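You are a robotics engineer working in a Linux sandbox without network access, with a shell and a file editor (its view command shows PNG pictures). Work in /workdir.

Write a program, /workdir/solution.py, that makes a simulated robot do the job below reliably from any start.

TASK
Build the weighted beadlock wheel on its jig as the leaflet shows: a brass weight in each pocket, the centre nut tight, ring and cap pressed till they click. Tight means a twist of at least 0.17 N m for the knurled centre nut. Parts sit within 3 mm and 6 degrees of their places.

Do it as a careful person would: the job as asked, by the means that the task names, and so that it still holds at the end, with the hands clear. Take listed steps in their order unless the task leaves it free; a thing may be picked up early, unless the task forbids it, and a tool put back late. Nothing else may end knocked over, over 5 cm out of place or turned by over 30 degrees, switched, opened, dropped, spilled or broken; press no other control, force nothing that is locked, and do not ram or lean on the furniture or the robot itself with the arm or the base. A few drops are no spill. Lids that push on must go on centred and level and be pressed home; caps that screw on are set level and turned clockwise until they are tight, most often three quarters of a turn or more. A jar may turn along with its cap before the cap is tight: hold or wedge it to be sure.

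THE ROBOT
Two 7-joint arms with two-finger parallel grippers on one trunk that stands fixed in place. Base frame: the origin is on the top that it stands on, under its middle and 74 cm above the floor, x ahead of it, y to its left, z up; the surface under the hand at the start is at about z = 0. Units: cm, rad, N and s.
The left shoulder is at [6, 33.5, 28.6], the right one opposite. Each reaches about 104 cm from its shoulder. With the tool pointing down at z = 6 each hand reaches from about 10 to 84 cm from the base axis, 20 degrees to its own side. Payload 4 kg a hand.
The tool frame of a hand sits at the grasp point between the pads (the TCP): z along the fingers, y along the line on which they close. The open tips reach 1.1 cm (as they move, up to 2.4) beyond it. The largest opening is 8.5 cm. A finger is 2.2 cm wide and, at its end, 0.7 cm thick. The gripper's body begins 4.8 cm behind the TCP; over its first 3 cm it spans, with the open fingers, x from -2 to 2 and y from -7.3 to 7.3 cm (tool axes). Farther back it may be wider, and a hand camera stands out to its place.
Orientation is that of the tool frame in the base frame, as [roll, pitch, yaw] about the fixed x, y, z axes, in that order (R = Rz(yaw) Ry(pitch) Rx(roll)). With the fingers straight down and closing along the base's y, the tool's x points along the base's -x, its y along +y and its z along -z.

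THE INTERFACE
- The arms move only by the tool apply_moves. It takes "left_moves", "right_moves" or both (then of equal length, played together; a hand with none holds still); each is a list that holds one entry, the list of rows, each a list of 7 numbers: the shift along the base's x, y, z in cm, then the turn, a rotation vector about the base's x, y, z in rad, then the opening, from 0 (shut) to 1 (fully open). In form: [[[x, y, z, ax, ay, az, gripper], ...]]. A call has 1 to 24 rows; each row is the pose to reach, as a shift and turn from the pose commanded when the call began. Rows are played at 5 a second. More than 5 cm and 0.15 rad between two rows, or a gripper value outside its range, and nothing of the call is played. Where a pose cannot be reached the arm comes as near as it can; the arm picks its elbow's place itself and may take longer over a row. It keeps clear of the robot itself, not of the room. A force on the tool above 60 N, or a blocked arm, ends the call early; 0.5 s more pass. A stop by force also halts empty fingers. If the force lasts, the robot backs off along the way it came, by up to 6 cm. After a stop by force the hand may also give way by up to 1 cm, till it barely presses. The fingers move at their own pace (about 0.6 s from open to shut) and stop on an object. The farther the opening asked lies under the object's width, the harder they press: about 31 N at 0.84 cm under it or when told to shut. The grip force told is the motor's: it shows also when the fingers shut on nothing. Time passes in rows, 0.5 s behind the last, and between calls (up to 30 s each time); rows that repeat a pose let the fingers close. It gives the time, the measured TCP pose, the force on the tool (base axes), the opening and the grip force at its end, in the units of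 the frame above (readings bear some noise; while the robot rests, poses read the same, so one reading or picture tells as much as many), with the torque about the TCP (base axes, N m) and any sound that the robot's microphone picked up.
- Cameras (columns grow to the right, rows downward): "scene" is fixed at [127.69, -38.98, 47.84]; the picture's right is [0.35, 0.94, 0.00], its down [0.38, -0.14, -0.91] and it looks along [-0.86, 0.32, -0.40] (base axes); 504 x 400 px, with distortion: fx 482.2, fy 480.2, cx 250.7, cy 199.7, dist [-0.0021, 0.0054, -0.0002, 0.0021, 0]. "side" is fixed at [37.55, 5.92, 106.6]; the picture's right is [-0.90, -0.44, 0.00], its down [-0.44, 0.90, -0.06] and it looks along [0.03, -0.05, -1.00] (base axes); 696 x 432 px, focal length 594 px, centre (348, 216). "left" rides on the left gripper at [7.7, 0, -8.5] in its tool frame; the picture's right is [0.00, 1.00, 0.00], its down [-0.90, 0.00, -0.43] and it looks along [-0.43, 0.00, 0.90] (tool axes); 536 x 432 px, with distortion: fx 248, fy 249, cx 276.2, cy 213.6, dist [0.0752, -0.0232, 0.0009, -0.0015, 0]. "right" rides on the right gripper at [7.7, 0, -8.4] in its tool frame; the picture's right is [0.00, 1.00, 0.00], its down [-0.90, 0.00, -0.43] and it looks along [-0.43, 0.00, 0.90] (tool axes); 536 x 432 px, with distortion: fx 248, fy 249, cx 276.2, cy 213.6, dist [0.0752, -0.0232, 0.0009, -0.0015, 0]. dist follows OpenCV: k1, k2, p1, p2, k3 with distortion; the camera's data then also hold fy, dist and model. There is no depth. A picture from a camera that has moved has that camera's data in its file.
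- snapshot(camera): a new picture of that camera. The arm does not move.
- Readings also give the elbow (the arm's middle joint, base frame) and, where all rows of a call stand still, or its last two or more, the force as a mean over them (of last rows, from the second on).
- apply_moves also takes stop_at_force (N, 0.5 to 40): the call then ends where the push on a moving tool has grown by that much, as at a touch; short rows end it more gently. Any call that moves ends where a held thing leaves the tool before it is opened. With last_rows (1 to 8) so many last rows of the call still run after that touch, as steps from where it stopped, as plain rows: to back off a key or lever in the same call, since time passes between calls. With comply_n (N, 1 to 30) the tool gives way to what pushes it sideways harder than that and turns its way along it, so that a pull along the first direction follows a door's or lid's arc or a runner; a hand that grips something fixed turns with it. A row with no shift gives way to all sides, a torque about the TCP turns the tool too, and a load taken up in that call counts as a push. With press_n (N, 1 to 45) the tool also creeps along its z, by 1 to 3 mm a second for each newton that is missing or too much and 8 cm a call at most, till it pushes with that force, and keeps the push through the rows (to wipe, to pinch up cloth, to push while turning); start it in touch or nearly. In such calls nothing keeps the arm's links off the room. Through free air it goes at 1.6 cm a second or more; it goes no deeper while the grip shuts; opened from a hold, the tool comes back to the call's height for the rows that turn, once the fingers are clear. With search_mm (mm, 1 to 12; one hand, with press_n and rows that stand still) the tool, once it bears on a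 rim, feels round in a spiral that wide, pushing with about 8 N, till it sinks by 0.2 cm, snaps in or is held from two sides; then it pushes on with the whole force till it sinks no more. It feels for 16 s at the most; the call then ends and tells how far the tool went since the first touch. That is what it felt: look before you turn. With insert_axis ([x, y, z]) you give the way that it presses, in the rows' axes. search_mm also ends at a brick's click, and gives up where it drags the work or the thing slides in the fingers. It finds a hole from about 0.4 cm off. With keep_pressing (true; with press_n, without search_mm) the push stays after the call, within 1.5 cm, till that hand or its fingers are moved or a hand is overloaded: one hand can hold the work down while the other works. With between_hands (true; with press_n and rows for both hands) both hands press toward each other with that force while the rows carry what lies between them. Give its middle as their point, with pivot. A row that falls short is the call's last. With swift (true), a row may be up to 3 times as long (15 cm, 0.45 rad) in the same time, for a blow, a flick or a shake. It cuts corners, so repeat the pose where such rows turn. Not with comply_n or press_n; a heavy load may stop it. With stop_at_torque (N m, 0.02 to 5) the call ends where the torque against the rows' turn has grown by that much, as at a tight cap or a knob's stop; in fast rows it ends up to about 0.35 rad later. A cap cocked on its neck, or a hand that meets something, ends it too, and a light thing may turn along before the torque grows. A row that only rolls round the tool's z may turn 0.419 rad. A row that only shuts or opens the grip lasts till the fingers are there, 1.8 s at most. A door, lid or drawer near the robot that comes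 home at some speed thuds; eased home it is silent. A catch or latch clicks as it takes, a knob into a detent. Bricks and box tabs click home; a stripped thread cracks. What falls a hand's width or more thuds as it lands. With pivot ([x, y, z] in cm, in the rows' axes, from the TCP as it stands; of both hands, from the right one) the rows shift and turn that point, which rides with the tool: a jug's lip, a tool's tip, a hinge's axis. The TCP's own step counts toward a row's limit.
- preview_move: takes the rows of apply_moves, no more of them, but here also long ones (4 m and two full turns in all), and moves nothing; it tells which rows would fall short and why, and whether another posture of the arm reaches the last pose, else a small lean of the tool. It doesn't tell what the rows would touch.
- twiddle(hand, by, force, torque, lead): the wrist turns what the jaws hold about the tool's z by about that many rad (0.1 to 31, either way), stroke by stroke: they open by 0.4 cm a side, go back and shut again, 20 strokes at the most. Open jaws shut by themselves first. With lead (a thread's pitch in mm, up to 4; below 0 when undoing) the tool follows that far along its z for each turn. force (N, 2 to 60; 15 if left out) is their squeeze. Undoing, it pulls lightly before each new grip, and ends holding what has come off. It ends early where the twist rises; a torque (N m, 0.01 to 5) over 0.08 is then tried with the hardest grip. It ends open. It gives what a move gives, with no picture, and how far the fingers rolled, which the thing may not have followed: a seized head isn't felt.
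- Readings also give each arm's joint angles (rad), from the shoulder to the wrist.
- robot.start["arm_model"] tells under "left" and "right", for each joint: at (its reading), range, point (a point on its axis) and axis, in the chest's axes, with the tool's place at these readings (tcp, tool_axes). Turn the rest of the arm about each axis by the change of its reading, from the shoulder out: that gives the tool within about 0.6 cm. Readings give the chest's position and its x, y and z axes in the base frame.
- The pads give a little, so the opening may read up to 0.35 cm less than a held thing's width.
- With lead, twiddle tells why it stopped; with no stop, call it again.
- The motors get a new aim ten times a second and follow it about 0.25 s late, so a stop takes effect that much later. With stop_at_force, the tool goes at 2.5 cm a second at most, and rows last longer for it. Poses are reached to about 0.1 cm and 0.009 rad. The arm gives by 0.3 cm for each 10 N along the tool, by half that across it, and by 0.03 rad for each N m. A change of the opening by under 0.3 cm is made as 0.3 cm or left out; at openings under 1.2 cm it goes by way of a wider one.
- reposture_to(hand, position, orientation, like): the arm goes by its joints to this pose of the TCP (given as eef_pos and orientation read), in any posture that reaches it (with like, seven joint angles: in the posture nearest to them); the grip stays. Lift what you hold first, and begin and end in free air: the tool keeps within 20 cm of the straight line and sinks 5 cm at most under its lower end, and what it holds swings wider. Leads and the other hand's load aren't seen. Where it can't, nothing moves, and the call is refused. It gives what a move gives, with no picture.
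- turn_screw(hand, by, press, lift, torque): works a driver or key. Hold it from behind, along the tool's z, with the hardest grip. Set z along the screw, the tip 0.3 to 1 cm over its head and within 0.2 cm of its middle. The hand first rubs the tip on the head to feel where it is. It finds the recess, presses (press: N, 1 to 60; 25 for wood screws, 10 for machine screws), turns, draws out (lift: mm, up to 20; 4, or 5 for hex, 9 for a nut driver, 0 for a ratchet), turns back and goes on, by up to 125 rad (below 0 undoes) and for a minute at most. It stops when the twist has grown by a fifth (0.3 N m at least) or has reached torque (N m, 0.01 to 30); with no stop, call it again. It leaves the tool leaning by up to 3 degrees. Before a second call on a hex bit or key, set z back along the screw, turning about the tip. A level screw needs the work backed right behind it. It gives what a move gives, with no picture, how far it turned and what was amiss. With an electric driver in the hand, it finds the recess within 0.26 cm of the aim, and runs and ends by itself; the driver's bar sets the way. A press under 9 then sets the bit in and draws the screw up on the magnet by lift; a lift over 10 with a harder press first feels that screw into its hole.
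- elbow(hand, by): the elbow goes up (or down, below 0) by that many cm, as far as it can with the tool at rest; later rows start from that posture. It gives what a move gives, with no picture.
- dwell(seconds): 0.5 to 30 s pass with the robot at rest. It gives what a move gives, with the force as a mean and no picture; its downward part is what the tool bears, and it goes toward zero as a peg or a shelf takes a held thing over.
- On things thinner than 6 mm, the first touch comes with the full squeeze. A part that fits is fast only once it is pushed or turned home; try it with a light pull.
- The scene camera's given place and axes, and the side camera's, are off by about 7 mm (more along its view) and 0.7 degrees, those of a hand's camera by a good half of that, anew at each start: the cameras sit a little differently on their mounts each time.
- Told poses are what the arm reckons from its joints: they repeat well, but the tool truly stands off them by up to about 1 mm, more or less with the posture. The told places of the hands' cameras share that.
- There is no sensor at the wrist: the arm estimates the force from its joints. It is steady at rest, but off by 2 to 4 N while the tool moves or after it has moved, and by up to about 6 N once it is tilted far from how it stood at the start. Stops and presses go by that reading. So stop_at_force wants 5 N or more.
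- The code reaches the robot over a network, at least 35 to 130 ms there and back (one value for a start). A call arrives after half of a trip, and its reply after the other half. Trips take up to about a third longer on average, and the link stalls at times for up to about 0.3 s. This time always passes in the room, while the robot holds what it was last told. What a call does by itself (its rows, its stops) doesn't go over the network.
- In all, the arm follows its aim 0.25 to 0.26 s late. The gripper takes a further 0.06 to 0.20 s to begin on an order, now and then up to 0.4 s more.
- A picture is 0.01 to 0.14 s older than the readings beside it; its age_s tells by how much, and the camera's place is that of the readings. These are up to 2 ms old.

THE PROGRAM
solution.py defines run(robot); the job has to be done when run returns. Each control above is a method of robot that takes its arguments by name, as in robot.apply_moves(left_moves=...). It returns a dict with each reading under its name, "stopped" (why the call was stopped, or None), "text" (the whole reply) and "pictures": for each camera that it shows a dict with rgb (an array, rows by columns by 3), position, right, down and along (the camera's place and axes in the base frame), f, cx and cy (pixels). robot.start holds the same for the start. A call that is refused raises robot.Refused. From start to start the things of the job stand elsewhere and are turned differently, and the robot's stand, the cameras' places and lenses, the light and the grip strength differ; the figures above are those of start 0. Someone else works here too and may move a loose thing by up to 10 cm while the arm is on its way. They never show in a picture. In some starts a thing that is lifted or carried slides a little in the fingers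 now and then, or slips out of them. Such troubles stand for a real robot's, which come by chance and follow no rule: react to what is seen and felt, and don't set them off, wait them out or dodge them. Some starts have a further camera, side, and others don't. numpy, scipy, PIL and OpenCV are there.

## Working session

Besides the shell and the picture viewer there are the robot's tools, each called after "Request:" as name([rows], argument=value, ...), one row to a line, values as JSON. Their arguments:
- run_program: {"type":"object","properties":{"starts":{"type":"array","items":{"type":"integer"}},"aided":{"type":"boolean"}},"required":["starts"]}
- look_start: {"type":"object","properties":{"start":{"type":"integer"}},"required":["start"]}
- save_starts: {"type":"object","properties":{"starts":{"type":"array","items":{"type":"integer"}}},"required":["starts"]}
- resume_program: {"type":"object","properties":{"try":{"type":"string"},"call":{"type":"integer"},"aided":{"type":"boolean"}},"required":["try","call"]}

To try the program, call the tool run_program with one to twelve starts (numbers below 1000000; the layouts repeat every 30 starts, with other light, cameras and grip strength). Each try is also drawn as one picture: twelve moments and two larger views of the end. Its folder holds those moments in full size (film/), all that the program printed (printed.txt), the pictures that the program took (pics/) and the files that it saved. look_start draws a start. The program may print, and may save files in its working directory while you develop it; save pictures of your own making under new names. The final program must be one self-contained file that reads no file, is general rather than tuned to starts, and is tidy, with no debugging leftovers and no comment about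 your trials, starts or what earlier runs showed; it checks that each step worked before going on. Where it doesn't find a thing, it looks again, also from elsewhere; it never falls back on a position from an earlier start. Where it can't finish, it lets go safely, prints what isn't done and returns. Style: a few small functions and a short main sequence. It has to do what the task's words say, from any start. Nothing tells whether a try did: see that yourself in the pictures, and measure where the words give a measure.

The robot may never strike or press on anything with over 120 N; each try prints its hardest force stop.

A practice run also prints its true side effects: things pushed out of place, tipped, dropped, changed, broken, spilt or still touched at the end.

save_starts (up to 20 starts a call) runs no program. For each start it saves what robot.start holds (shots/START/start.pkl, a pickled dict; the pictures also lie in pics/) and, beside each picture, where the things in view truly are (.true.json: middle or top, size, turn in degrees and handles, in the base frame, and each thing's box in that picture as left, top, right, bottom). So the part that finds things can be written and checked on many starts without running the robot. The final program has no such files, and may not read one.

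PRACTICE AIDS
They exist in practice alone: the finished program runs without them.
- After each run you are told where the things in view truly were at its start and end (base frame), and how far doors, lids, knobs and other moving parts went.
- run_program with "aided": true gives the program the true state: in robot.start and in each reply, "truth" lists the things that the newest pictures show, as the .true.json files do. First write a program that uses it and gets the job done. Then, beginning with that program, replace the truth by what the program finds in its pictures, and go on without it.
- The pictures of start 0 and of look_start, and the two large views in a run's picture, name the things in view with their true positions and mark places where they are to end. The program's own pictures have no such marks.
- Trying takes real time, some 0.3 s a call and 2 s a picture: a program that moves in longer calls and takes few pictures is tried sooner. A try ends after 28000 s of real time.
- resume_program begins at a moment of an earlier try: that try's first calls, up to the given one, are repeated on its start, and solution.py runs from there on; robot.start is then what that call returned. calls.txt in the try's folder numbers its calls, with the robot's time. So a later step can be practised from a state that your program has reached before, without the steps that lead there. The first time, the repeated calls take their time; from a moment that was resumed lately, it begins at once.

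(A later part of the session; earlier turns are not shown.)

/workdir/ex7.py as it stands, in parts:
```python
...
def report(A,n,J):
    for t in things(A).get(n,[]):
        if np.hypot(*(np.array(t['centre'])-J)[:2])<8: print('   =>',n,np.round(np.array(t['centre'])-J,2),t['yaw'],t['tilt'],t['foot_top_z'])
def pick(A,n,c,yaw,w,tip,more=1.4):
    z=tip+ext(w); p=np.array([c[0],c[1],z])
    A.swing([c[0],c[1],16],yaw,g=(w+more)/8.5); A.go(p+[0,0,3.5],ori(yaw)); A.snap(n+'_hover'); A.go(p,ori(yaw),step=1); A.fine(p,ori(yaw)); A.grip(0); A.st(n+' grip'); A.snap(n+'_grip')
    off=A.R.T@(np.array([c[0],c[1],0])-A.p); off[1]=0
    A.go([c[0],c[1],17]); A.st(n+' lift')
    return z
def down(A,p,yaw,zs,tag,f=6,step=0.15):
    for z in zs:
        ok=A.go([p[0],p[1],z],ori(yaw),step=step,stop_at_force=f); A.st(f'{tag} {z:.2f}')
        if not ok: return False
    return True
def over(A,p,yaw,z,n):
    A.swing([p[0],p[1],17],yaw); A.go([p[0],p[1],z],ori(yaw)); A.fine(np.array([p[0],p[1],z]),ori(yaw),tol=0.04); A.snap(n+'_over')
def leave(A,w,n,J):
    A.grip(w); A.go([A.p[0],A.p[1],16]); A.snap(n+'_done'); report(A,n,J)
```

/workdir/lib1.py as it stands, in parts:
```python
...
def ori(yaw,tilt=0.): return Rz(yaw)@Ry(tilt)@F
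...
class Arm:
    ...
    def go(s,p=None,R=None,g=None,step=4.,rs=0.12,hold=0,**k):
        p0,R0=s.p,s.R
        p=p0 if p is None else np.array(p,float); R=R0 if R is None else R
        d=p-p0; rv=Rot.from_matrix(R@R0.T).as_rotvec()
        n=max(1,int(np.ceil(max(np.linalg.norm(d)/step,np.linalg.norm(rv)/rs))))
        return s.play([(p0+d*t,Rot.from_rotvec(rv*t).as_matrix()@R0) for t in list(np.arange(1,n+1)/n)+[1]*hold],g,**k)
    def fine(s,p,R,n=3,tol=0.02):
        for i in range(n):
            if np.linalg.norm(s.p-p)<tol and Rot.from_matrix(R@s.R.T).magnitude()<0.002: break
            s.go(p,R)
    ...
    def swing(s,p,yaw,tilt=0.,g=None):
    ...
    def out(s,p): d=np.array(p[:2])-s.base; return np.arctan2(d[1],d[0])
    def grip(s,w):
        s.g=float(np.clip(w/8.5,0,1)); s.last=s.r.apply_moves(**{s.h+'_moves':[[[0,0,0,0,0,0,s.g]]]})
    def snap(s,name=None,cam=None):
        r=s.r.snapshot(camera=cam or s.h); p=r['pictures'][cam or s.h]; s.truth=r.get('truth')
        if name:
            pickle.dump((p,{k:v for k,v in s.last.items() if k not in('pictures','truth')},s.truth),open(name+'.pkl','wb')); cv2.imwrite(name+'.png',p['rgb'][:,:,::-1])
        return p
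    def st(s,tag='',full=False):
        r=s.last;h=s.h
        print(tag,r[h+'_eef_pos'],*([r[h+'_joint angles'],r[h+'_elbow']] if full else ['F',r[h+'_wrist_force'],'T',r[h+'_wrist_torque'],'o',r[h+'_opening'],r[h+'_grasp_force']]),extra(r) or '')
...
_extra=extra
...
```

```bash
cd /workdir; grep -v lift $(ls -d runs/* | tail -1)/log.txt | cut -c1-260
```

```text
w0 grip [33.96, 2.66, 3.82] F [-0.9, 0.4, 1.2] T [-0.01, -0.05, 0.01] o 1.07 32.9 
w0 9.06 [31.39, -6.32, 9.03] F [-1.2, 0.9, -2.2] T [-0.02, 0.03, 0.0] o 1.07 32.9 
w1 grip [16.21, 20.98, 3.8] F [-0.7, 0.3, -3.1] T [-0.08, 0.03, 0.06] o 1.07 33.2 
w1 9.06 [32.17, -4.95, 9.6] F [-0.7, -0.5, 0.8] T [0.02, 0.06, 0.09] o 1.07 33.1 ["stopped in row 9 (right hand): F's line, as far along as t"]
w2 grip [46.59, 10.26, 3.81] F [-0.3, -0.6, -0.6] T [0.15, -0.13, 0.0] o 1.07 33.0 
w2 9.06 [31.26, -3.64, 9.59] F [0.4, -0.4, -0.3] T [-0.03, -0.03, 0.2] o 1.07 33.1 ["stopped in row 9 (right hand): F's line, as far along as t"]
w3 grip [30.06, -21.53, 3.89] F [-1.9, -1.0, -0.4] T [-0.01, -0.23, 0.11] o 1.07 33.1 
w3 9.06 [29.76, -3.69, 9.65] F [-0.2, -0.9, -1.0] T [0.08, -0.05, 0.05] o 1.07 32.7 ["stopped in row 9 (right hand): F's line, as far along as t"]
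w4 grip [29.04, -14.1, 3.77] F [-1.4, -1.1, -1.8] T [-0.02, -0.05, 0.01] o 1.07 33.1 
w4 9.06 [28.98, -5.06, 9.56] F [-0.6, -1.2, -0.4] T [0.01, -0.09, 0.17] o 1.07 32.1 ["stopped in row 9 (right hand): F's line, as far along as t"]
w5 grip [49.62, 15.58, 3.76] F [-1.5, 0.5, -0.9] T [-0.24, -0.22, 0.03] o 1.07 32.7 
w5 9.06 [29.87, -6.45, 9.51] F [-0.9, 0.4, -1.1] T [-0.18, -0.13, 0.08] o 1.07 32.5 ["stopped in row 10 (right hand): F's line, as far along as "]
   => weight [ 0.84 -1.15  5.5 ] 92.0 0 [4.4, 6.6]
   => weight [1.44 0.15 5.5 ] 62.0 0 [4.4, 6.6]
   => weight [0.54 1.45 5.5 ] 54.0 0 [4.4, 6.6]
   => weight [-0.96  1.35  5.5 ] 91.0 0 [4.4, 6.6]
   => weight [-1.66 -0.04  5.5 ] -97.0 0 [4.4, 6.6]
   => weight [-0.76 -1.45  5.5 ] 5.0 0 [4.4, 6.6]
plate grip [45.8, 3.96, 2.25] F [-0.8, 0.0, 1.1] T [-0.01, -0.31, 0.08] o 4.55 32.7 
!! ['stopped in row 2 (right hand): the held thing left the tool; the commanded pose is now the measured one']
plate 11.22 [30.61, -4.97, 12.38] F [-1.2, -0.3, -0.2] T [-0.2, -0.06, 0.12] o 0.0 26.5 ["stopped in row 5 (right hand): F's line, as far along as t"]
tyre grip [39.37, 22.88, 5.07] F [-1.1, 0.6, -1.1] T [-0.14, -0.18, 0.08] o 3.16 32.7 
   => tyre [ 0.  -0.1 13.8] -86.0 0 [11.9, 15.8]
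   => tyre [-0.06 -0.15 12.4 ] -97.0 0 [10.5, 14.3]
tyre 12.30 [28.01, -7.96, 12.31] F [-0.4, -0.6, -1.4] T [0.04, -0.04, 0.05] o 3.16 32.8 
tyre 10.60 [28.02, -7.99, 10.68] F [-0.5, 0.2, -0.4] T [-0.02, -0.16, 0.19] o 3.16 32.9 
tyre 9.10 [27.97, -8.0, 9.41] F [1.2, 2.0, 0.3] T [-0.17, 0.16, 0.13] o 3.16 32.7 ["stopped in row 11 (right hand): F's line, as far along as "]
   => tyre [-0.06 -0.04  6.3 ] -97.0 0 [4.4, 8.2]
outer grip [18.65, -7.42, 2.18] F [0.7, 0.7, -0.2] T [-0.21, 0.08, 0.04] o 5.68 32.9 
outer 11.15 [30.52, -5.05, 11.08] F [-0.3, -0.2, -0.2] T [-0.16, -0.13, 0.2] o 5.68 32.4 
outer 9.35 [30.5, -5.12, 10.18] F [-0.3, -0.6, 1.3] T [-0.11, 0.05, 0.12] o 5.68 33.1 ["stopped in row 10 (right hand): F's line, as far along as "]
   => outer [-0.06 -0.04  8.4 ] 108.0 0 [7.8, 9.0]
ring grip [38.02, -30.38, 4.21] F [-1.7, 0.6, -1.7] T [-0.3, -0.24, 0.07] o 5.68 33.0 
ring 11.32 [30.63, -5.12, 11.32] F [-0.1, -1.0, -1.0] T [-0.06, 0.04, 0.05] o 5.68 32.5 
ring 10.02 [30.6, -5.07, 10.74] F [-0.7, -0.6, -0.7] T [-0.12, -0.01, 0.15] o 5.68 32.0 ["stopped in row 7 (right hand): F's line, as far along as t"]
   => ring [0.04 0.05 9.  ] -86.0 1 [8.7, 9.3]
ring press [30.67, -5.07, 10.33] F [-2.7, -3.9, 19.2] T [-0.35, -0.08, 0.12] o 5.68 32.6 
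   => ring [0.04 0.05 9.  ] -86.0 0 [8.7, 9.2]
```

```bash
cd /workdir; ls -la runs/013_start5/pics | awk '{print $9}' | grep png | tr '\n' ' ' | cut -c1-900; echo; grep -n "" runs/013_start5/calls.txt | sed -n '1,3p;228,250p' | tr '\n' ';'
```

```text
146_right.png 150_right.png 156_right.png 164_right.png 168_right.png 172_right.png 178_right.png 186_right.png 190_right.png 194_right.png 200_right.png 208_right.png 212_right.png 215_right.png 222_right.png 230_right.png 234_right.png 237_right.png 244_right.png 251_right.png 256_right.png 259_right.png 265_right.png 273_right.png 277_right.png 278_side.png 281_right.png 288_right.png 295_right.png 299_right.png 300_side.png 303_right.png 310_right.png 312_side.png 318_right.png 319_side.png 326_right.png 327_side.png 330_right.png 336_right.png 344_right.png 349_right.png 350_side.png 353_right.png 359_right.png 367_right.png 370_side.png 372_side.png 

1:1 5.5 s apply_moves;2:2 7.9 s apply_moves;3:3 13.3 s apply_moves;228:228 268.4 s apply_moves;229:229 268.4 s snapshot;230:230 269.9 s apply_moves;231:231 272.1 s apply_moves;232:232 273.1 s apply_moves;233:233 273.9 s apply_moves;234:234 274.6 s apply_moves;235:235 275.4 s apply_moves;236:236 275.5 s snapshot;237:237 278.0 s apply_moves;238:238 279.5 s apply_moves;239:239 280.5 s apply_moves;240:240 280.6 s snapshot;241:241 280.7 s snapshot;242:242 282.5 s apply_moves;243:243 283.6 s apply_moves;244:244 283.7 s snapshot;245:245 285.1 s apply_moves;246:246 285.9 s apply_moves;247:247 286.7 s apply_moves;248:248 287.5 s apply_moves;249:249 289.2 s apply_moves;250:250 289.3 s snapshot;
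```

```bash
cd /workdir
cat > ex7a.py <<'E'
def run(robot):
    sys.stdout=open('log.txt','w',buffering=1)
    L=Arm(robot,'left'); A=Arm(robot,'right')
    np.set_printoptions(precision=3,suppress=True)
    J=np.array([30.54,-5.035,0])
    y=0.9; z=pick(A,'plate',[45.8,4],y,1.6,0.4)
    over(A,J,y,z+10.4,'plate'); down(A,J,y,[z+9,z+6.2],'plate'); leave(A,3,'plate',J)
    c=np.array([41.4,26.2,0]); y=A.out(c)+np.pi/2; off=ori(y)@[0,-3.85,0]
    z=pick(A,'tyre',c+off,y,3.15,2.75,0.8)
    y=A.out(J)+np.pi/2; off=ori(y)@[0,-3.82,0]
    A.go([A.p[0],A.p[1],19]); A.swing(J+off+[0,0,19],y); A.fine(J+off+[0,0,z+10.5],ori(y)); A.snap('tyre_over'); report(A,'tyre',J)
    down(A,J+off,y,[z+7.2],'tyre',step=0.5); down(A,J+off,y,[z+5.5,z+4],'tyre');  leave(A,3.7,'tyre',J); report(A,'plate',J)
    y=0.3; z=pick(A,'outer',[18.7,-7.4],y,5.7,0.45)
    over(A,J,y,z+10.4,'outer'); down(A,J,y,[z+9,z+7.2],'outer'); leave(A,6.6,'outer',J)
    y=np.radians(-86)+np.pi/2; z=pick(A,'ring',[38,-30.4],y,5.7,2.27)
    over(A,J,y,z-2.2+10.4,'ring'); down(A,J,y,[z-2.2+9.3,z-2.2+8.0],'ring'); leave(A,6.6,'ring',J)
    A.grip(4.5); A.go(J+[0,0,12.3]); down(A,J,y,[10.5],'touch')
    for f in (10,18,25,35):
        A.go(press_n=f,hold=8); A.st(f'ring press {f}'); report(A,'ring',J)
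    A.go(J+[0,0,16]); A.snap('ring_pressed');report(A,'ring',J); report(A,'outer',J)
    y=0.5; z=pick(A,'nut',[44.7,-8.9],y,2.4,0.2)
    over(A,J,y,z+10.4,'nut'); down(A,J,y,[z+8.5],'nut'); report(A,'nut',J)
E
cat vis.py lib1.py ex7.py ex7a.py > solution.py
```

```text
(no output)
```

Request:
resume_program(try="runs/013_start5", call=241, aided=true)

```text
start 5: the program ran to its end; ended at 410 s after 124 calls; force stops 0; side effects: centre nut is still touched; picture: runs/014_start5/film.png
truly, at the start (base frame, cm): hex hub middle [44.0, -2.9, 3.9], turned 5.0 degrees; brass disc middle [38.3, -8.6, 0.4], turned 85.0 degrees; inner rim middle [17.2, 14.6, 0.9], turned -58.0 degrees; trail tyre middle [41.4, 26.2, 1.9], turned -86.0 degrees; retaining plate middle [45.8, 4.0, 0.6], turned -123.0 degrees; spoked outer rim middle [18.7, -7.4, 0.6], turned 109.0 degrees; brass weight middle [33.9, 2.6, 1.1], turned 25.0 degrees; brass weight middle [16.3, 21.0, 1.1], turned 128.0 degrees; brass weight middle [46.6, 10.2, 1.1], turned 27.0 degrees; brass weight middle [30.0, -7.2, 1.9], turned -10.0 degrees; brass weight middle [29.0, -14.1, 1.1], turned -64.0 degrees; brass weight middle [49.7, 15.6, 1.1], turned -11.0 degrees; beadlock ring middle [38.0, -30.4, 2.5], turned -86.0 degrees; knurled centre nut middle [44.7, -8.9, 0.8], turned 133.0 degrees; hub cap middle [19.1, -14.8, 0.6], turned -83.0 degrees; leaflet middle [63.7, -2.3, 13.3], turned -92.0 degrees
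truly, at the end (base frame, cm): hex hub middle [30.5, -5.0, 6.1], turned 30.0 degrees; brass disc middle [30.4, -5.0, 3.7], turned 86.0 degrees; inner rim middle [30.5, -5.0, 4.9], turned -54.0 degrees; trail tyre middle [30.4, -5.0, 6.3], turned -96.0 degrees; retaining plate middle [30.5, -5.0, 7.2], turned -122.0 degrees; spoked outer rim middle [30.5, -5.0, 8.4], turned 109.0 degrees; brass weight middle [31.4, -6.2, 5.5], turned 92.0 degrees; brass weight middle [32.0, -4.8, 5.5], turned 63.0 degrees; brass weight middle [31.1, -3.6, 5.5], turned 55.0 degrees; brass weight middle [29.5, -3.7, 5.5], turned 92.0 degrees; brass weight middle [28.9, -5.1, 5.5], turned -96.0 degrees; brass weight middle [29.8, -6.4, 5.5], turned 6.0 degrees; beadlock ring middle [30.5, -5.0, 8.9], turned -86.0 degrees; knurled centre nut middle [30.4, -5.0, 10.5], turned 133.0 degrees; hub cap middle [19.1, -14.8, 0.6], turned -83.0 degrees; weight block middle [29.2, 11.0, 0.6], turned -90.0 degrees
```

```bash
cd /workdir; d=$(ls -d runs/* | tail -1); grep -v lift $d/log.txt | cut -c1-260; tail -1 $d/calls.txt
```

```text
plate grip [45.79, 4.0, 2.79] F [-1.8, -0.8, -0.4] T [-0.06, -0.21, 0.07] o 1.59 32.7 
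plate 11.81 [30.6, -4.95, 11.77] F [-0.7, 0.6, -0.1] T [-0.27, -0.13, 0.07] o 1.59 32.6 
plate 9.01 [30.52, -5.03, 9.38] F [-1.6, -1.1, -0.2] T [0.0, -0.25, 0.09] o 1.59 33.1 ["stopped in row 19 (right hand): F's line, as far along as "]
   => plate [-0.04  0.04  7.2 ] -123.0 0 [6.6, 7.7]
tyre grip [39.41, 22.83, 5.04] F [-0.2, -0.6, 0.2] T [0.05, -0.03, 0.07] o 3.16 32.7 
   => tyre [-0.04 -0.17 12.4 ] -96.0 0 [10.5, 14.3]
tyre 12.28 [28.03, -7.89, 12.25] F [0.3, -0.1, -2.0] T [0.01, 0.05, 0.1] o 3.16 32.8 
tyre 10.58 [28.06, -7.87, 10.61] F [0.0, 0.4, -1.5] T [-0.09, 0.05, 0.14] o 3.16 32.2 
tyre 9.08 [27.97, -7.9, 9.46] F [-1.3, 0.5, -0.1] T [-0.15, -0.13, 0.18] o 3.16 33.0 ["stopped in row 11 (right hand): F's line, as far along as "]
   => tyre [-0.04 -0.06  6.3 ] -96.0 0 [4.4, 8.2]
   => plate [-0.04  0.04  7.2 ] -123.0 0 [6.6, 7.7]
outer grip [18.71, -7.41, 2.48] F [-1.7, 0.8, 0.7] T [-0.33, -0.21, 0.07] o 5.68 32.6 
outer 11.40 [30.53, -5.08, 11.34] F [-1.5, 1.3, -0.8] T [-0.21, -0.19, -0.09] o 5.68 32.8 
outer 9.60 [30.55, -5.03, 10.19] F [0.5, -0.6, -0.2] T [0.06, 0.2, -0.01] o 5.68 32.8 ["stopped in row 12 (right hand): F's line, as far along as "]
   => outer [-0.04  0.04  8.4 ] 109.0 0 [7.8, 9.0]
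ring grip [37.97, -30.38, 4.2] F [-1.8, -0.4, -1.4] T [-0.1, -0.21, 0.16] o 5.68 33.2 
ring 11.32 [30.54, -5.09, 11.31] F [-0.5, -0.9, -1.4] T [-0.02, -0.17, 0.08] o 5.68 32.5 
ring 10.02 [30.56, -4.98, 10.71] F [-1.1, -1.0, -0.1] T [-0.06, -0.15, 0.07] o 5.68 32.7 ["stopped in row 7 (right hand): F's line, as far along as t"]
   => ring [-0.04  0.04  9.  ] -85.0 0 [8.7, 9.2]
touch 10.50 [30.58, -5.02, 11.39] F [-0.1, 0.2, -0.4] T [-0.23, 0.06, 0.03] o 4.47 0.1 ["stopped in row 8 (right hand): F's line, as far along as t"]
ring press 10 [30.62, -4.93, 11.37] F [-1.7, -0.6, 10.4] T [-0.44, 0.15, 0.0] o 4.55 2.6 
   => ring [0.06 0.13 9.  ] -85.0 0 [8.7, 9.2]
ring press 18 [30.64, -4.93, 11.3] F [-3.5, -3.6, 19.3] T [-0.03, -0.09, 0.0] o 4.35 4.0 ['heard: snap']
   => ring [0.06 0.04 8.9 ] -85.0 0 [8.6, 9.1]
ring press 25 [30.65, -4.9, 11.29] F [-4.3, -4.2, 23.6] T [-0.07, -0.06, 0.0] o 4.41 5.2 
   => ring [0.06 0.04 8.9 ] -85.0 0 [8.6, 9.1]
ring press 35 [30.67, -4.87, 11.26] F [-1.4, 0.2, -1.2] T [-0.15, -0.14, 0.16] o 4.55 0.1 ['stopped in row 6 (right hand): the held thing left the tool; the commanded pose is now the measured one']
   => ring [0.06 0.13 8.9 ] -86.0 0 [8.6, 9.1]
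   => ring [0.06 0.13 8.9 ] -86.0 0 [8.6, 9.1]
   => outer [0.06 0.13 8.4 ] 109.0 0 [7.8, 9.0]
nut grip [44.67, -8.83, 2.56] F [0.1, 0.5, -1.1] T [-0.06, 0.07, 0.05] o 2.32 32.9 
nut 11.08 [30.54, -5.01, 12.25] F [0.1, 1.5, -0.6] T [-0.16, -0.13, 0.07] o 2.32 32.8 ["stopped in row 7 (right hand): F's line, as far along as t"]
   => nut [-0.14  0.04 10.5 ] 133.0 0 [9.7, 11.2]
365 410.2 s snapshot
```

```bash
cd /workdir && ls && cat vis.py lib1.py ex7.py ex7a.py
```

```text
cam.py
ex1.py
ex2.py
ex3.py
ex4.py
ex5.py
ex6.py
ex7.py
ex7a.py
lib0.py
lib1.py
mount8_left.npy
mount8_right.npy
pics
runs
shots
solution.py
start0
t1.py
t_cal.py
t_geo.py
tr.py
vis.py
import numpy as np, cv2, pickle
from scipy.spatial.transform import Rotation as Rot
from scipy.optimize import least_squares
class View:
    def __init__(s,pic,mount=np.zeros(6)):
        s.pic=pic; s.rgb=pic['rgb'].astype(np.float32); s.mount(mount)
    def mount(s,m):
        p=s.pic; axes=np.array([p['right'],p['down'],p['along']]).T
        s.c=p['position']+axes@m[:3]; s.R=axes@Rot.from_rotvec(m[3:]).as_matrix(); return s
    def project(s,X):
        p=s.pic; Q=(np.asarray(X,float)-s.c)@s.R
        z=np.maximum(Q[...,2],1e-3); x,y=Q[...,0]/z,Q[...,1]/z
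        k1,k2,p1,p2,k3=p.get('dist',np.zeros(5))
        r2=x*x+y*y; k=1+r2*(k1+r2*(k2+r2*k3))
        u=p['f']*(x*k+2*p1*x*y+p2*(r2+2*x*x))+p['cx']; v=p.get('fy',p['f'])*(y*k+p1*(r2+2*y*y)+2*p2*x*y)+p['cy']
        return np.where((r2<2.5)[...,None],np.stack([u,v],-1),-1e3)
    def sample(s,uv,img=None):
        uv=uv.astype(np.float32)
        return cv2.remap(s.rgb if img is None else img,uv[...,0],uv[...,1],cv2.INTER_CUBIC,borderMode=cv2.BORDER_REPLICATE)
    def edges(s,X,T,reach):
        u=s.project(X); t=s.project(X+0.01*T)-u; t/=np.linalg.norm(t,axis=1,keepdims=True)+1e-9
        n=t[:,::-1]*[1,-1]; k=np.arange(-reach-1,reach+1.01,0.25)
        prof=sum(s.sample(u[:,None]+n[:,None]*k[:,None]+a*t[:,None]) for a in(-1,0,1))/3
        g=np.linalg.norm(prof[:,6:]-prof[:,:-6],axis=2); k=k[3:-3]
        i=np.clip(g.argmax(1),1,len(k)-2); j=np.arange(len(u)); a,b,c=g[j,i-1],g[j,i],g[j,i+1]
        d=k[i]+0.25*np.clip(0.5*(c-a)/np.maximum(2*b-a-c,1e-6),-1,1)
        h,w=s.rgb.shape[:2]
        ok=(b>=a)&(b>=c)&(u>3).all(1)&(u<[w-4,h-4]).all(1)
        return u+n*d[:,None],n,b*ok
def circle(c,r,n=72):
    a=np.arange(n)*2*np.pi/n
    return np.array(c)+r*np.c_[np.cos(a),np.sin(a),0*a],np.c_[-np.sin(a),np.cos(a),0*a]
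def load(f,m=np.zeros(6)):
    p,r,t=(*pickle.load(open(f,'rb')),None)[:3]; v=View(p,m); v.r=r; v.t=t; return v
def plane_img(v,o,ex,ey,half,res):
    k=np.arange(-half,half+1e-6,res); A,B=np.meshgrid(k,-k)
    return np.clip(v.sample(v.project(np.array(o)+A[...,None]*np.array(ex)+B[...,None]*np.array(ey))),0,255).astype(np.uint8)
import numpy as np, cv2, pickle
from scipy.spatial.transform import Rotation as Rot
F=np.diag([1.,-1,-1])
def Rz(a): return Rot.from_euler('z',a).as_matrix()
def Ry(a): return Rot.from_euler('y',a).as_matrix()
def Rx(a): return Rot.from_euler('x',a).as_matrix()
def ori(yaw,tilt=0.): return Rz(yaw)@Ry(tilt)@F
def wrap(a): return (a+np.pi)%(2*np.pi)-np.pi
def extra(r):
    std=('time_s','left_eef','left_ori','left_wrist','left_open','left_grasp','left_joint','left_elbow','right_eef','right_ori','right_wrist','right_open','right_grasp','right_joint','right_elbow','chest','left joints allow','right joints allow')
    return [l for l in r['text'].split('\n') if not l.startswith(std)]
class Arm:
    def __init__(s,robot,hand):
        s.r=robot; s.h=hand; s.last=robot.start; s.g=min(1,s.last[hand+'_opening']/8.5)
        s.base=np.array([6,33. if hand=='left' else -33.])
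    p=property(lambda s:np.array(s.last[s.h+'_eef_pos']))
    R=property(lambda s:Rot.from_euler('xyz',s.last[s.h+'_orientation']).as_matrix())
    q=property(lambda s:np.array(s.last[s.h+'_joint angles']))
    f=property(lambda s:np.array(s.last[s.h+'_wrist_force']))
    o=property(lambda s:s.last[s.h+'_opening'])
    def play(s,poses,g=None,**k):
        g=s.g if g is None else g
        for i in range(0,len(poses),24):
            p0,R0=s.p,s.R
            rows=[[float(x) for x in (*(p-p0),*Rot.from_matrix(R@R0.T).as_rotvec(),g)] for p,R in poses[i:i+24]]
            s.last=s.r.apply_moves(**{s.h+'_moves':[rows]},**k); s.g=g
            if s.last['stopped'] or 'out of reach' in s.last['text']:
                if not k: print('!!',extra(s.last))
                return False
        return True
    def go(s,p=None,R=None,g=None,step=4.,rs=0.12,hold=0,**k):
        p0,R0=s.p,s.R
        p=p0 if p is None else np.array(p,float); R=R0 if R is None else R
        d=p-p0; rv=Rot.from_matrix(R@R0.T).as_rotvec()
        n=max(1,int(np.ceil(max(np.linalg.norm(d)/step,np.linalg.norm(rv)/rs))))
        return s.play([(p0+d*t,Rot.from_rotvec(rv*t).as_matrix()@R0) for t in list(np.arange(1,n+1)/n)+[1]*hold],g,**k)
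    def fine(s,p,R,n=3,tol=0.02):
        for i in range(n):
            if np.linalg.norm(s.p-p)<tol and Rot.from_matrix(R@s.R.T).magnitude()<0.002: break
            s.go(p,R)
    def polar(s,p,yaw,tilt):
        d=np.array(p[:2])-s.base; th=np.arctan2(d[1],d[0])
        return np.array([np.hypot(*d),th,p[2],wrap(yaw-th),tilt])
    def swing(s,p,yaw,tilt=0.,g=None):
        R=s.R; y0=np.arctan2(R[0,1],-R[1,1]); t0=np.arcsin(-R[2,0])
        a,b=s.polar(s.p,y0,t0),s.polar(p,yaw,tilt); d=b-a
        n=max(1,int(np.ceil(max(np.linalg.norm([d[0],d[1]*max(a[0],b[0]),d[2]])/4,np.hypot(d[1]+d[3],d[4])/0.12))))
        P=[]
        for t in np.arange(1,n+1)/n:
            r,th,z,y,ti=a+d*t
            P.append((np.array([*(s.base+r*np.array([np.cos(th),np.sin(th)])),z]),ori(th+y,ti)))
        return s.play(P,g)
    def out(s,p): d=np.array(p[:2])-s.base; return np.arctan2(d[1],d[0])
    def grip(s,w):
        s.g=float(np.clip(w/8.5,0,1)); s.last=s.r.apply_moves(**{s.h+'_moves':[[[0,0,0,0,0,0,s.g]]]})
    def snap(s,name=None,cam=None):
        r=s.r.snapshot(camera=cam or s.h); p=r['pictures'][cam or s.h]; s.truth=r.get('truth')
        if name:
            pickle.dump((p,{k:v for k,v in s.last.items() if k not in('pictures','truth')},s.truth),open(name+'.pkl','wb')); cv2.imwrite(name+'.png',p['rgb'][:,:,::-1])
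        return p
    def st(s,tag='',full=False):
        r=s.last;h=s.h
        print(tag,r[h+'_eef_pos'],*([r[h+'_joint angles'],r[h+'_elbow']] if full else ['F',r[h+'_wrist_force'],'T',r[h+'_wrist_torque'],'o',r[h+'_opening'],r[h+'_grasp_force']]),extra(r) or '')
def short(n): return n.split()[-2] if n.endswith('rim') else n.split()[-1]
_extra=extra
def extra(r): return [l[:150].replace('the force on the tool changed by as much as was asked; the commanded pose now lies on the row','F') for l in _extra(r) if 'mean force' not in l]
import sys
def ext(w): return np.sqrt(32.66-(w/2-0.6)**2)-3.3
def calib(A,J):
    V=[]
    for dy in (-2.4,-0.8,0.8,2.4):
        y=A.out(J)+dy
        for off in ([0,0,11],[-6,5*np.sign(dy),15]):
            A.swing(J+Rz(y)@np.array(off,float),y); V.append(View(A.snap(f'cal{len(V)}')))
    x=np.array([0,0,0,0,0,0,J[0],J[1]])
    for reach in (16,10,6,3,2):
        obs=[]
        for v in V:
            v.mount(x[:6]); X,T=circle([x[6],x[7],.8],4.8,120)
            e,n,b=v.edges(X,T,reach)
            rad=np.c_[T[:,1],-T[:,0],T[:,2]]; far=((v.c-X)*rad).sum(1)<0
            ok=(b>20)&far
            obs.append((ok,e[ok],n[ok]))
        def res(x):
            X,T=circle([x[6],x[7],.8],4.8,120)
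            return np.concatenate([((v.mount(x[:6]).project(X[ok])-e)*n).sum(1) for v,(ok,e,n) in zip(V,obs)]+[x[:3]/0.4*.3,x[3:6]/0.007*.3])
        x=least_squares(res,x,loss='soft_l1',f_scale=0.3,x_scale=[1,1,1,.05,.05,.05,1,1]).x
    print('cal',x,np.median(np.abs(res(x))))
    return x[:6],np.array([x[6],x[7],0])
def things(A):
    A.snap(cam='side'); T={}
    for t in A.truth: T.setdefault(short(t['name']),[]).append(t)
    return T
def report(A,n,J):
    for t in things(A).get(n,[]):
        if np.hypot(*(np.array(t['centre'])-J)[:2])<8: print('   =>',n,np.round(np.array(t['centre'])-J,2),t['yaw'],t['tilt'],t['foot_top_z'])
def pick(A,n,c,yaw,w,tip,more=1.4):
    z=tip+ext(w); p=np.array([c[0],c[1],z])
    A.swing([c[0],c[1],16],yaw,g=(w+more)/8.5); A.go(p+[0,0,3.5],ori(yaw)); A.snap(n+'_hover'); A.go(p,ori(yaw),step=1); A.fine(p,ori(yaw)); A.grip(0); A.st(n+' grip'); A.snap(n+'_grip')
    off=A.R.T@(np.array([c[0],c[1],0])-A.p); off[1]=0
    A.go([c[0],c[1],17]); A.st(n+' lift')
    return z
def down(A,p,yaw,zs,tag,f=6,step=0.15):
    for z in zs:
        ok=A.go([p[0],p[1],z],ori(yaw),step=step,stop_at_force=f); A.st(f'{tag} {z:.2f}')
        if not ok: return False
    return True
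def over(A,p,yaw,z,n):
    A.swing([p[0],p[1],17],yaw); A.go([p[0],p[1],z],ori(yaw)); A.fine(np.array([p[0],p[1],z]),ori(yaw),tol=0.04); A.snap(n+'_over')
def leave(A,w,n,J):
    A.grip(w); A.go([A.p[0],A.p[1],16]); A.snap(n+'_done'); report(A,n,J)
def run(robot):
    sys.stdout=open('log.txt','w',buffering=1)
    L=Arm(robot,'left'); A=Arm(robot,'right')
    np.set_printoptions(precision=3,suppress=True)
    J=np.array([30.54,-5.035,0])
    y=0.9; z=pick(A,'plate',[45.8,4],y,1.6,0.4)
    over(A,J,y,z+10.4,'plate'); down(A,J,y,[z+9,z+6.2],'plate'); leave(A,3,'plate',J)
    c=np.array([41.4,26.2,0]); y=A.out(c)+np.pi/2; off=ori(y)@[0,-3.85,0]
    z=pick(A,'tyre',c+off,y,3.15,2.75,0.8)
    y=A.out(J)+np.pi/2; off=ori(y)@[0,-3.82,0]
    A.go([A.p[0],A.p[1],19]); A.swing(J+off+[0,0,19],y); A.fine(J+off+[0,0,z+10.5],ori(y)); A.snap('tyre_over'); report(A,'tyre',J)
    down(A,J+off,y,[z+7.2],'tyre',step=0.5); down(A,J+off,y,[z+5.5,z+4],'tyre');  leave(A,3.7,'tyre',J); report(A,'plate',J)
    y=0.3; z=pick(A,'outer',[18.7,-7.4],y,5.7,0.45)
    over(A,J,y,z+10.4,'outer'); down(A,J,y,[z+9,z+7.2],'outer'); leave(A,6.6,'outer',J)
    y=np.radians(-86)+np.pi/2; z=pick(A,'ring',[38,-30.4],y,5.7,2.27)
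    over(A,J,y,z-2.2+10.4,'ring'); down(A,J,y,[z-2.2+9.3,z-2.2+8.0],'ring'); leave(A,6.6,'ring',J)
    A.grip(4.5); A.go(J+[0,0,12.3]); down(A,J,y,[10.5],'touch')
    for f in (10,18,25,35):
        A.go(press_n=f,hold=8); A.st(f'ring press {f}'); report(A,'ring',J)
    A.go(J+[0,0,16]); A.snap('ring_pressed');report(A,'ring',J); report(A,'outer',J)
    y=0.5; z=pick(A,'nut',[44.7,-8.9],y,2.4,0.2)
    over(A,J,y,z+10.4,'nut'); down(A,J,y,[z+8.5],'nut'); report(A,'nut',J)
```

```bash
cd /workdir && ls runs/ && tail -12 runs/014_start5/calls.txt && cat tr.py cam.py
```

```text
002_start1
004_start4
005_start8
006_start8
007_start8
008_start8
009_start8
010_start8
011_start5
012_start5
013_start5
014_start5
354 400.7 s apply_moves
355 401.9 s apply_moves
356 402.0 s snapshot
357 403.4 s apply_moves
358 404.8 s apply_moves
359 405.7 s apply_moves
360 406.5 s apply_moves
361 407.3 s apply_moves
362 408.1 s apply_moves
363 408.2 s snapshot
364 410.1 s apply_moves
365 410.2 s snapshot
import json,glob,pickle
def truth(s):
    T={}
    out=[]
    for f in glob.glob(f'shots/{s}/pics/*.true.json'):
        for t in json.load(open(f))['things']:
            k=(t['name'],tuple(t['centre']))
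            T[k]=t
    return sorted(T.values(),key=lambda t:t['name'])
if __name__=='__main__':
  for s in range(30):
    d=pickle.load(open(f'shots/{s}/start.pkl','rb'))
    print('==',s,list(d['pictures']),d['left_eef_pos'],d['right_eef_pos'], d['pictures']['scene']['position'])
    print('; '.join(f"{t['name'].split()[-1] if 'rim' not in t['name'] else t['name'].split()[-2]} {t['centre']}"+(f" {t['size']}" if t['name']!='brass weight' else '')+(f" T{t['tilt']}" if t['tilt'] else '') for t in truth(s)))
import numpy as np, cv2, pickle
def proj(p,X):
    X=np.asarray(X,float)-p['position']
    z=X@p['along']; x=X@p['right']/z; y=X@p['down']/z
    k1,k2,p1,p2,k3=p.get('dist',np.zeros(5))
    r2=x*x+y*y; s=1+k1*r2+k2*r2*r2+k3*r2**3
    xd=x*s+2*p1*x*y+p2*(r2+2*x*x); yd=y*s+p1*(r2+2*y*y)+2*p2*x*y
    uv=np.stack([p['f']*xd+p['cx'],p.get('fy',p['f'])*yd+p['cy']],-1)
    uv[(z<=0.5)|(r2>2.6)]=-1000
    return uv
def ortho(p,x0,x1,y0,y1,z,res):
    xs=np.arange(x1,x0,-res); ys=np.arange(y1,y0,-res)
    X,Y=np.meshgrid(xs,ys,indexing='ij')
    uv=proj(p,np.stack([X,Y,np.full_like(X,z)],-1)).astype(np.float32)
    return cv2.remap(p['rgb'],uv[...,0],uv[...,1],cv2.INTER_CUBIC)
```

```bash
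cd /workdir && cat > ex8.py <<'E'
def run(robot):
    sys.stdout=open('log.txt','w',buffering=1)
    A=Arm(robot,'right'); A.last=robot.dwell(seconds=0.5); A.g=0
    np.set_printoptions(precision=3,suppress=True)
    J=np.array([30.54,-5.035,0])
    A.st('start'); report(A,'nut',J)
    for i in range(6):
        A.last=robot.twiddle(hand='right',by=6.28 if i<2 else 12.5,lead=1.25,torque=0.25,force=15)
        A.st('tw'); print(_extra(A.last), A.last['right_orientation'], A.last['time_s']); report(A,'nut',J); report(A,'hub',J)
        if A.last['stopped']: print('stopped',A.last['stopped'])
        A.snap(f'nut{i}')
E
cat vis.py lib1.py ex7.py ex8.py > solution.py
```

```text
(no output)
```

Request:
resume_program(try="runs/014_start5", call=365, aided=true)

```text
start 5: the program ran to its end; ended at 618 s after 26 calls; force stops 0; side effects: none; picture: runs/015_start5/film.png
truly, at the start (base frame, cm): hex hub middle [44.0, -2.9, 3.9], turned 5.0 degrees; brass disc middle [38.3, -8.6, 0.4], turned 85.0 degrees; inner rim middle [17.2, 14.6, 0.9], turned -58.0 degrees; trail tyre middle [41.4, 26.2, 1.9], turned -86.0 degrees; retaining plate middle [45.8, 4.0, 0.6], turned -123.0 degrees; spoked outer rim middle [18.7, -7.4, 0.6], turned 109.0 degrees; brass weight middle [33.9, 2.6, 1.1], turned 25.0 degrees; brass weight middle [16.3, 21.0, 1.1], turned 128.0 degrees; brass weight middle [46.6, 10.2, 1.1], turned 27.0 degrees; brass weight middle [30.0, -7.2, 1.9], turned -10.0 degrees; brass weight middle [29.0, -14.1, 1.1], turned -64.0 degrees; brass weight middle [49.7, 15.6, 1.1], turned -11.0 degrees; beadlock ring middle [38.0, -30.4, 2.5], turned -86.0 degrees; knurled centre nut middle [44.7, -8.9, 0.8], turned 133.0 degrees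; hub cap middle [19.1, -14.8, 0.6], turned -83.0 degrees; leaflet middle [63.7, -2.3, 13.3], turned -92.0 degrees
truly, at the end (base frame, cm): hex hub middle [30.5, -5.0, 6.1], turned 24.0 degrees; brass disc middle [30.5, -5.0, 3.6], turned 74.0 degrees; inner rim middle [30.5, -5.0, 4.9], turned -67.0 degrees; trail tyre middle [30.6, -5.0, 6.3], turned -109.0 degrees; retaining plate middle [30.5, -5.0, 7.1], turned -133.0 degrees; spoked outer rim middle [30.5, -5.0, 8.4], turned 97.0 degrees; brass weight middle [31.2, -6.5, 5.5], turned 77.0 degrees; brass weight middle [32.1, -5.2, 5.5], turned 50.0 degrees; brass weight middle [31.5, -3.8, 5.5], turned 41.0 degrees; brass weight middle [29.9, -3.6, 5.5], turned 81.0 degrees; brass weight middle [29.0, -4.9, 5.5], turned -107.0 degrees; brass weight middle [29.6, -6.3, 5.5], turned -7.0 degrees; beadlock ring middle [30.5, -5.0, 8.9], turned -98.0 degrees; knurled centre nut middle [30.5, -5.0, 9.7], turned 105.0 degrees; hub cap middle [19.1, -14.8, 0.6], turned -83.0 degrees; weight block middle [29.2, 11.0, 0.6], turned -90.0 degrees
```

```bash
cd /workdir && cat runs/015_start5/log.txt | cut -c1-700
```

```text
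start [30.56, -4.99, 12.28] F [0.2, 1.5, -0.7] T [-0.16, -0.12, 0.06] o 2.32 32.9 
   => nut [-0.14  0.04 10.5 ] 133.0 0 [9.7, 11.2]
tw [30.5, -5.08, 12.13] F [0.8, -0.1, -0.7] T [-0.02, 0.13, 0.16] o 3.51 0.1 ['fingers rolled: 6.283', 'strokes: 3']
['left_mean force: [-0.4, -1.72, -0.94]', 'right_mean force: [0.89, -0.08, -0.58]', 'fingers rolled: 6.283', 'strokes: 3'] [3.135, -0.001, -2.637] 434.4
   => nut [-0.04  0.04 10.4 ] 134.0 0 [9.6, 11.1]
   => hub [-0.04  0.04  6.1 ] 25.0 0 [2.2, 10.0]
tw [30.41, -5.16, 12.01] F [-1.7, -1.6, -0.7] T [0.09, -0.34, 0.08] o 3.51 0.1 ['fingers rolled: 6.283', 'strokes: 3']
['left_mean force: [-0.75, -1.78, -0.91]', 'right_mean force: [-1.14, -1.35, -0.95]', 'fingers rolled: 6.283', 'strokes: 3'] [3.131, 0.0, -2.632] 466.2
   => nut [-0.04  0.04 10.2 ] 134.0 0 [9.5, 11.0]
   => hub [-0.04  0.04  6.1 ] 24.0 0 [2.2, 10.0]
tw [30.47, -5.21, 11.68] F [-1.8, 0.4, -1.3] T [-0.12, -0.29, 0.01] o 3.51 0.0 ['fingers rolled: 12.497', 'strokes: 5']
['left_mean force: [-0.74, -1.69, -1.07]', 'right_mean force: [-1.6, 0.43, -1.27]', 'fingers rolled: 12.497', 'strokes: 5'] [3.14, 0.0, -2.567] 524.1
   => nut [-0.04  0.04 10.  ] 139.0 0 [9.2, 10.7]
   => hub [-0.04  0.04  6.1 ] 24.0 0 [2.2, 10.0]
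tw [30.47, -5.11, 11.43] F [-2.7, 1.8, -1.1] T [-0.32, -0.31, 0.1] o 3.57 0.1 ['fingers rolled: 12.497', 'strokes: 5']
['left_mean force: [-0.59, -1.67, -1.24]', 'right_mean force: [-2.33, 1.4, -1.19]', 'fingers rolled: 12.497', 'strokes: 5'] [3.131, 0.005, -2.501] 582.1
   => nut [-0.04  0.04  9.7 ] 148.0 0 [9.0, 10.5]
   => hub [-0.04  0.04  6.1 ] 25.0 0 [2.2, 10.0]
tw [30.49, -5.09, 11.58] F [-0.2, 1.4, 0.3] T [-0.27, 0.0, -0.02] o 3.57 0.1 ['fingers rolled: 0.75', 'strokes: 3', 'stopped: the twist at the wrist rose to the torque asked for']
['left_mean force: [-0.57, -1.65, -1.36]', 'right_mean force: [-0.18, 1.51, 0.35]', 'fingers rolled: 0.75', 'strokes: 3', 'stopped: the twist at the wrist rose to the torque asked for'] [-3.133, 0.007, -0.541] 605.8
   => nut [-0.04  0.04  9.7 ] 109.0 0 [9.0, 10.5]
   => hub [-0.04  0.04  6.1 ] 24.0 0 [2.2, 10.0]
stopped the twist at the wrist rose to the torque asked for
tw [30.5, -5.06, 11.58] F [-0.7, 1.2, -1.5] T [-0.21, -0.07, 0.0] o 3.57 0.1 ['fingers rolled: 0.035', 'strokes: 2', 'stopped: the twist at the wrist rose to the torque asked for']
['left_mean force: [-0.63, -1.69, -1.56]', 'right_mean force: [-0.77, 1.23, -1.45]', 'fingers rolled: 0.035', 'strokes: 2', 'stopped: the twist at the wrist rose to the torque asked for'] [-3.136, 0.007, -0.71] 617.5
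   => nut [-0.04  0.04  9.7 ] 105.0 0 [9.0, 10.5]
   => hub [-0.04  0.04  6.1 ] 24.0 0 [2.2, 10.0]
stopped the twist at the wrist rose to the torque asked for
```

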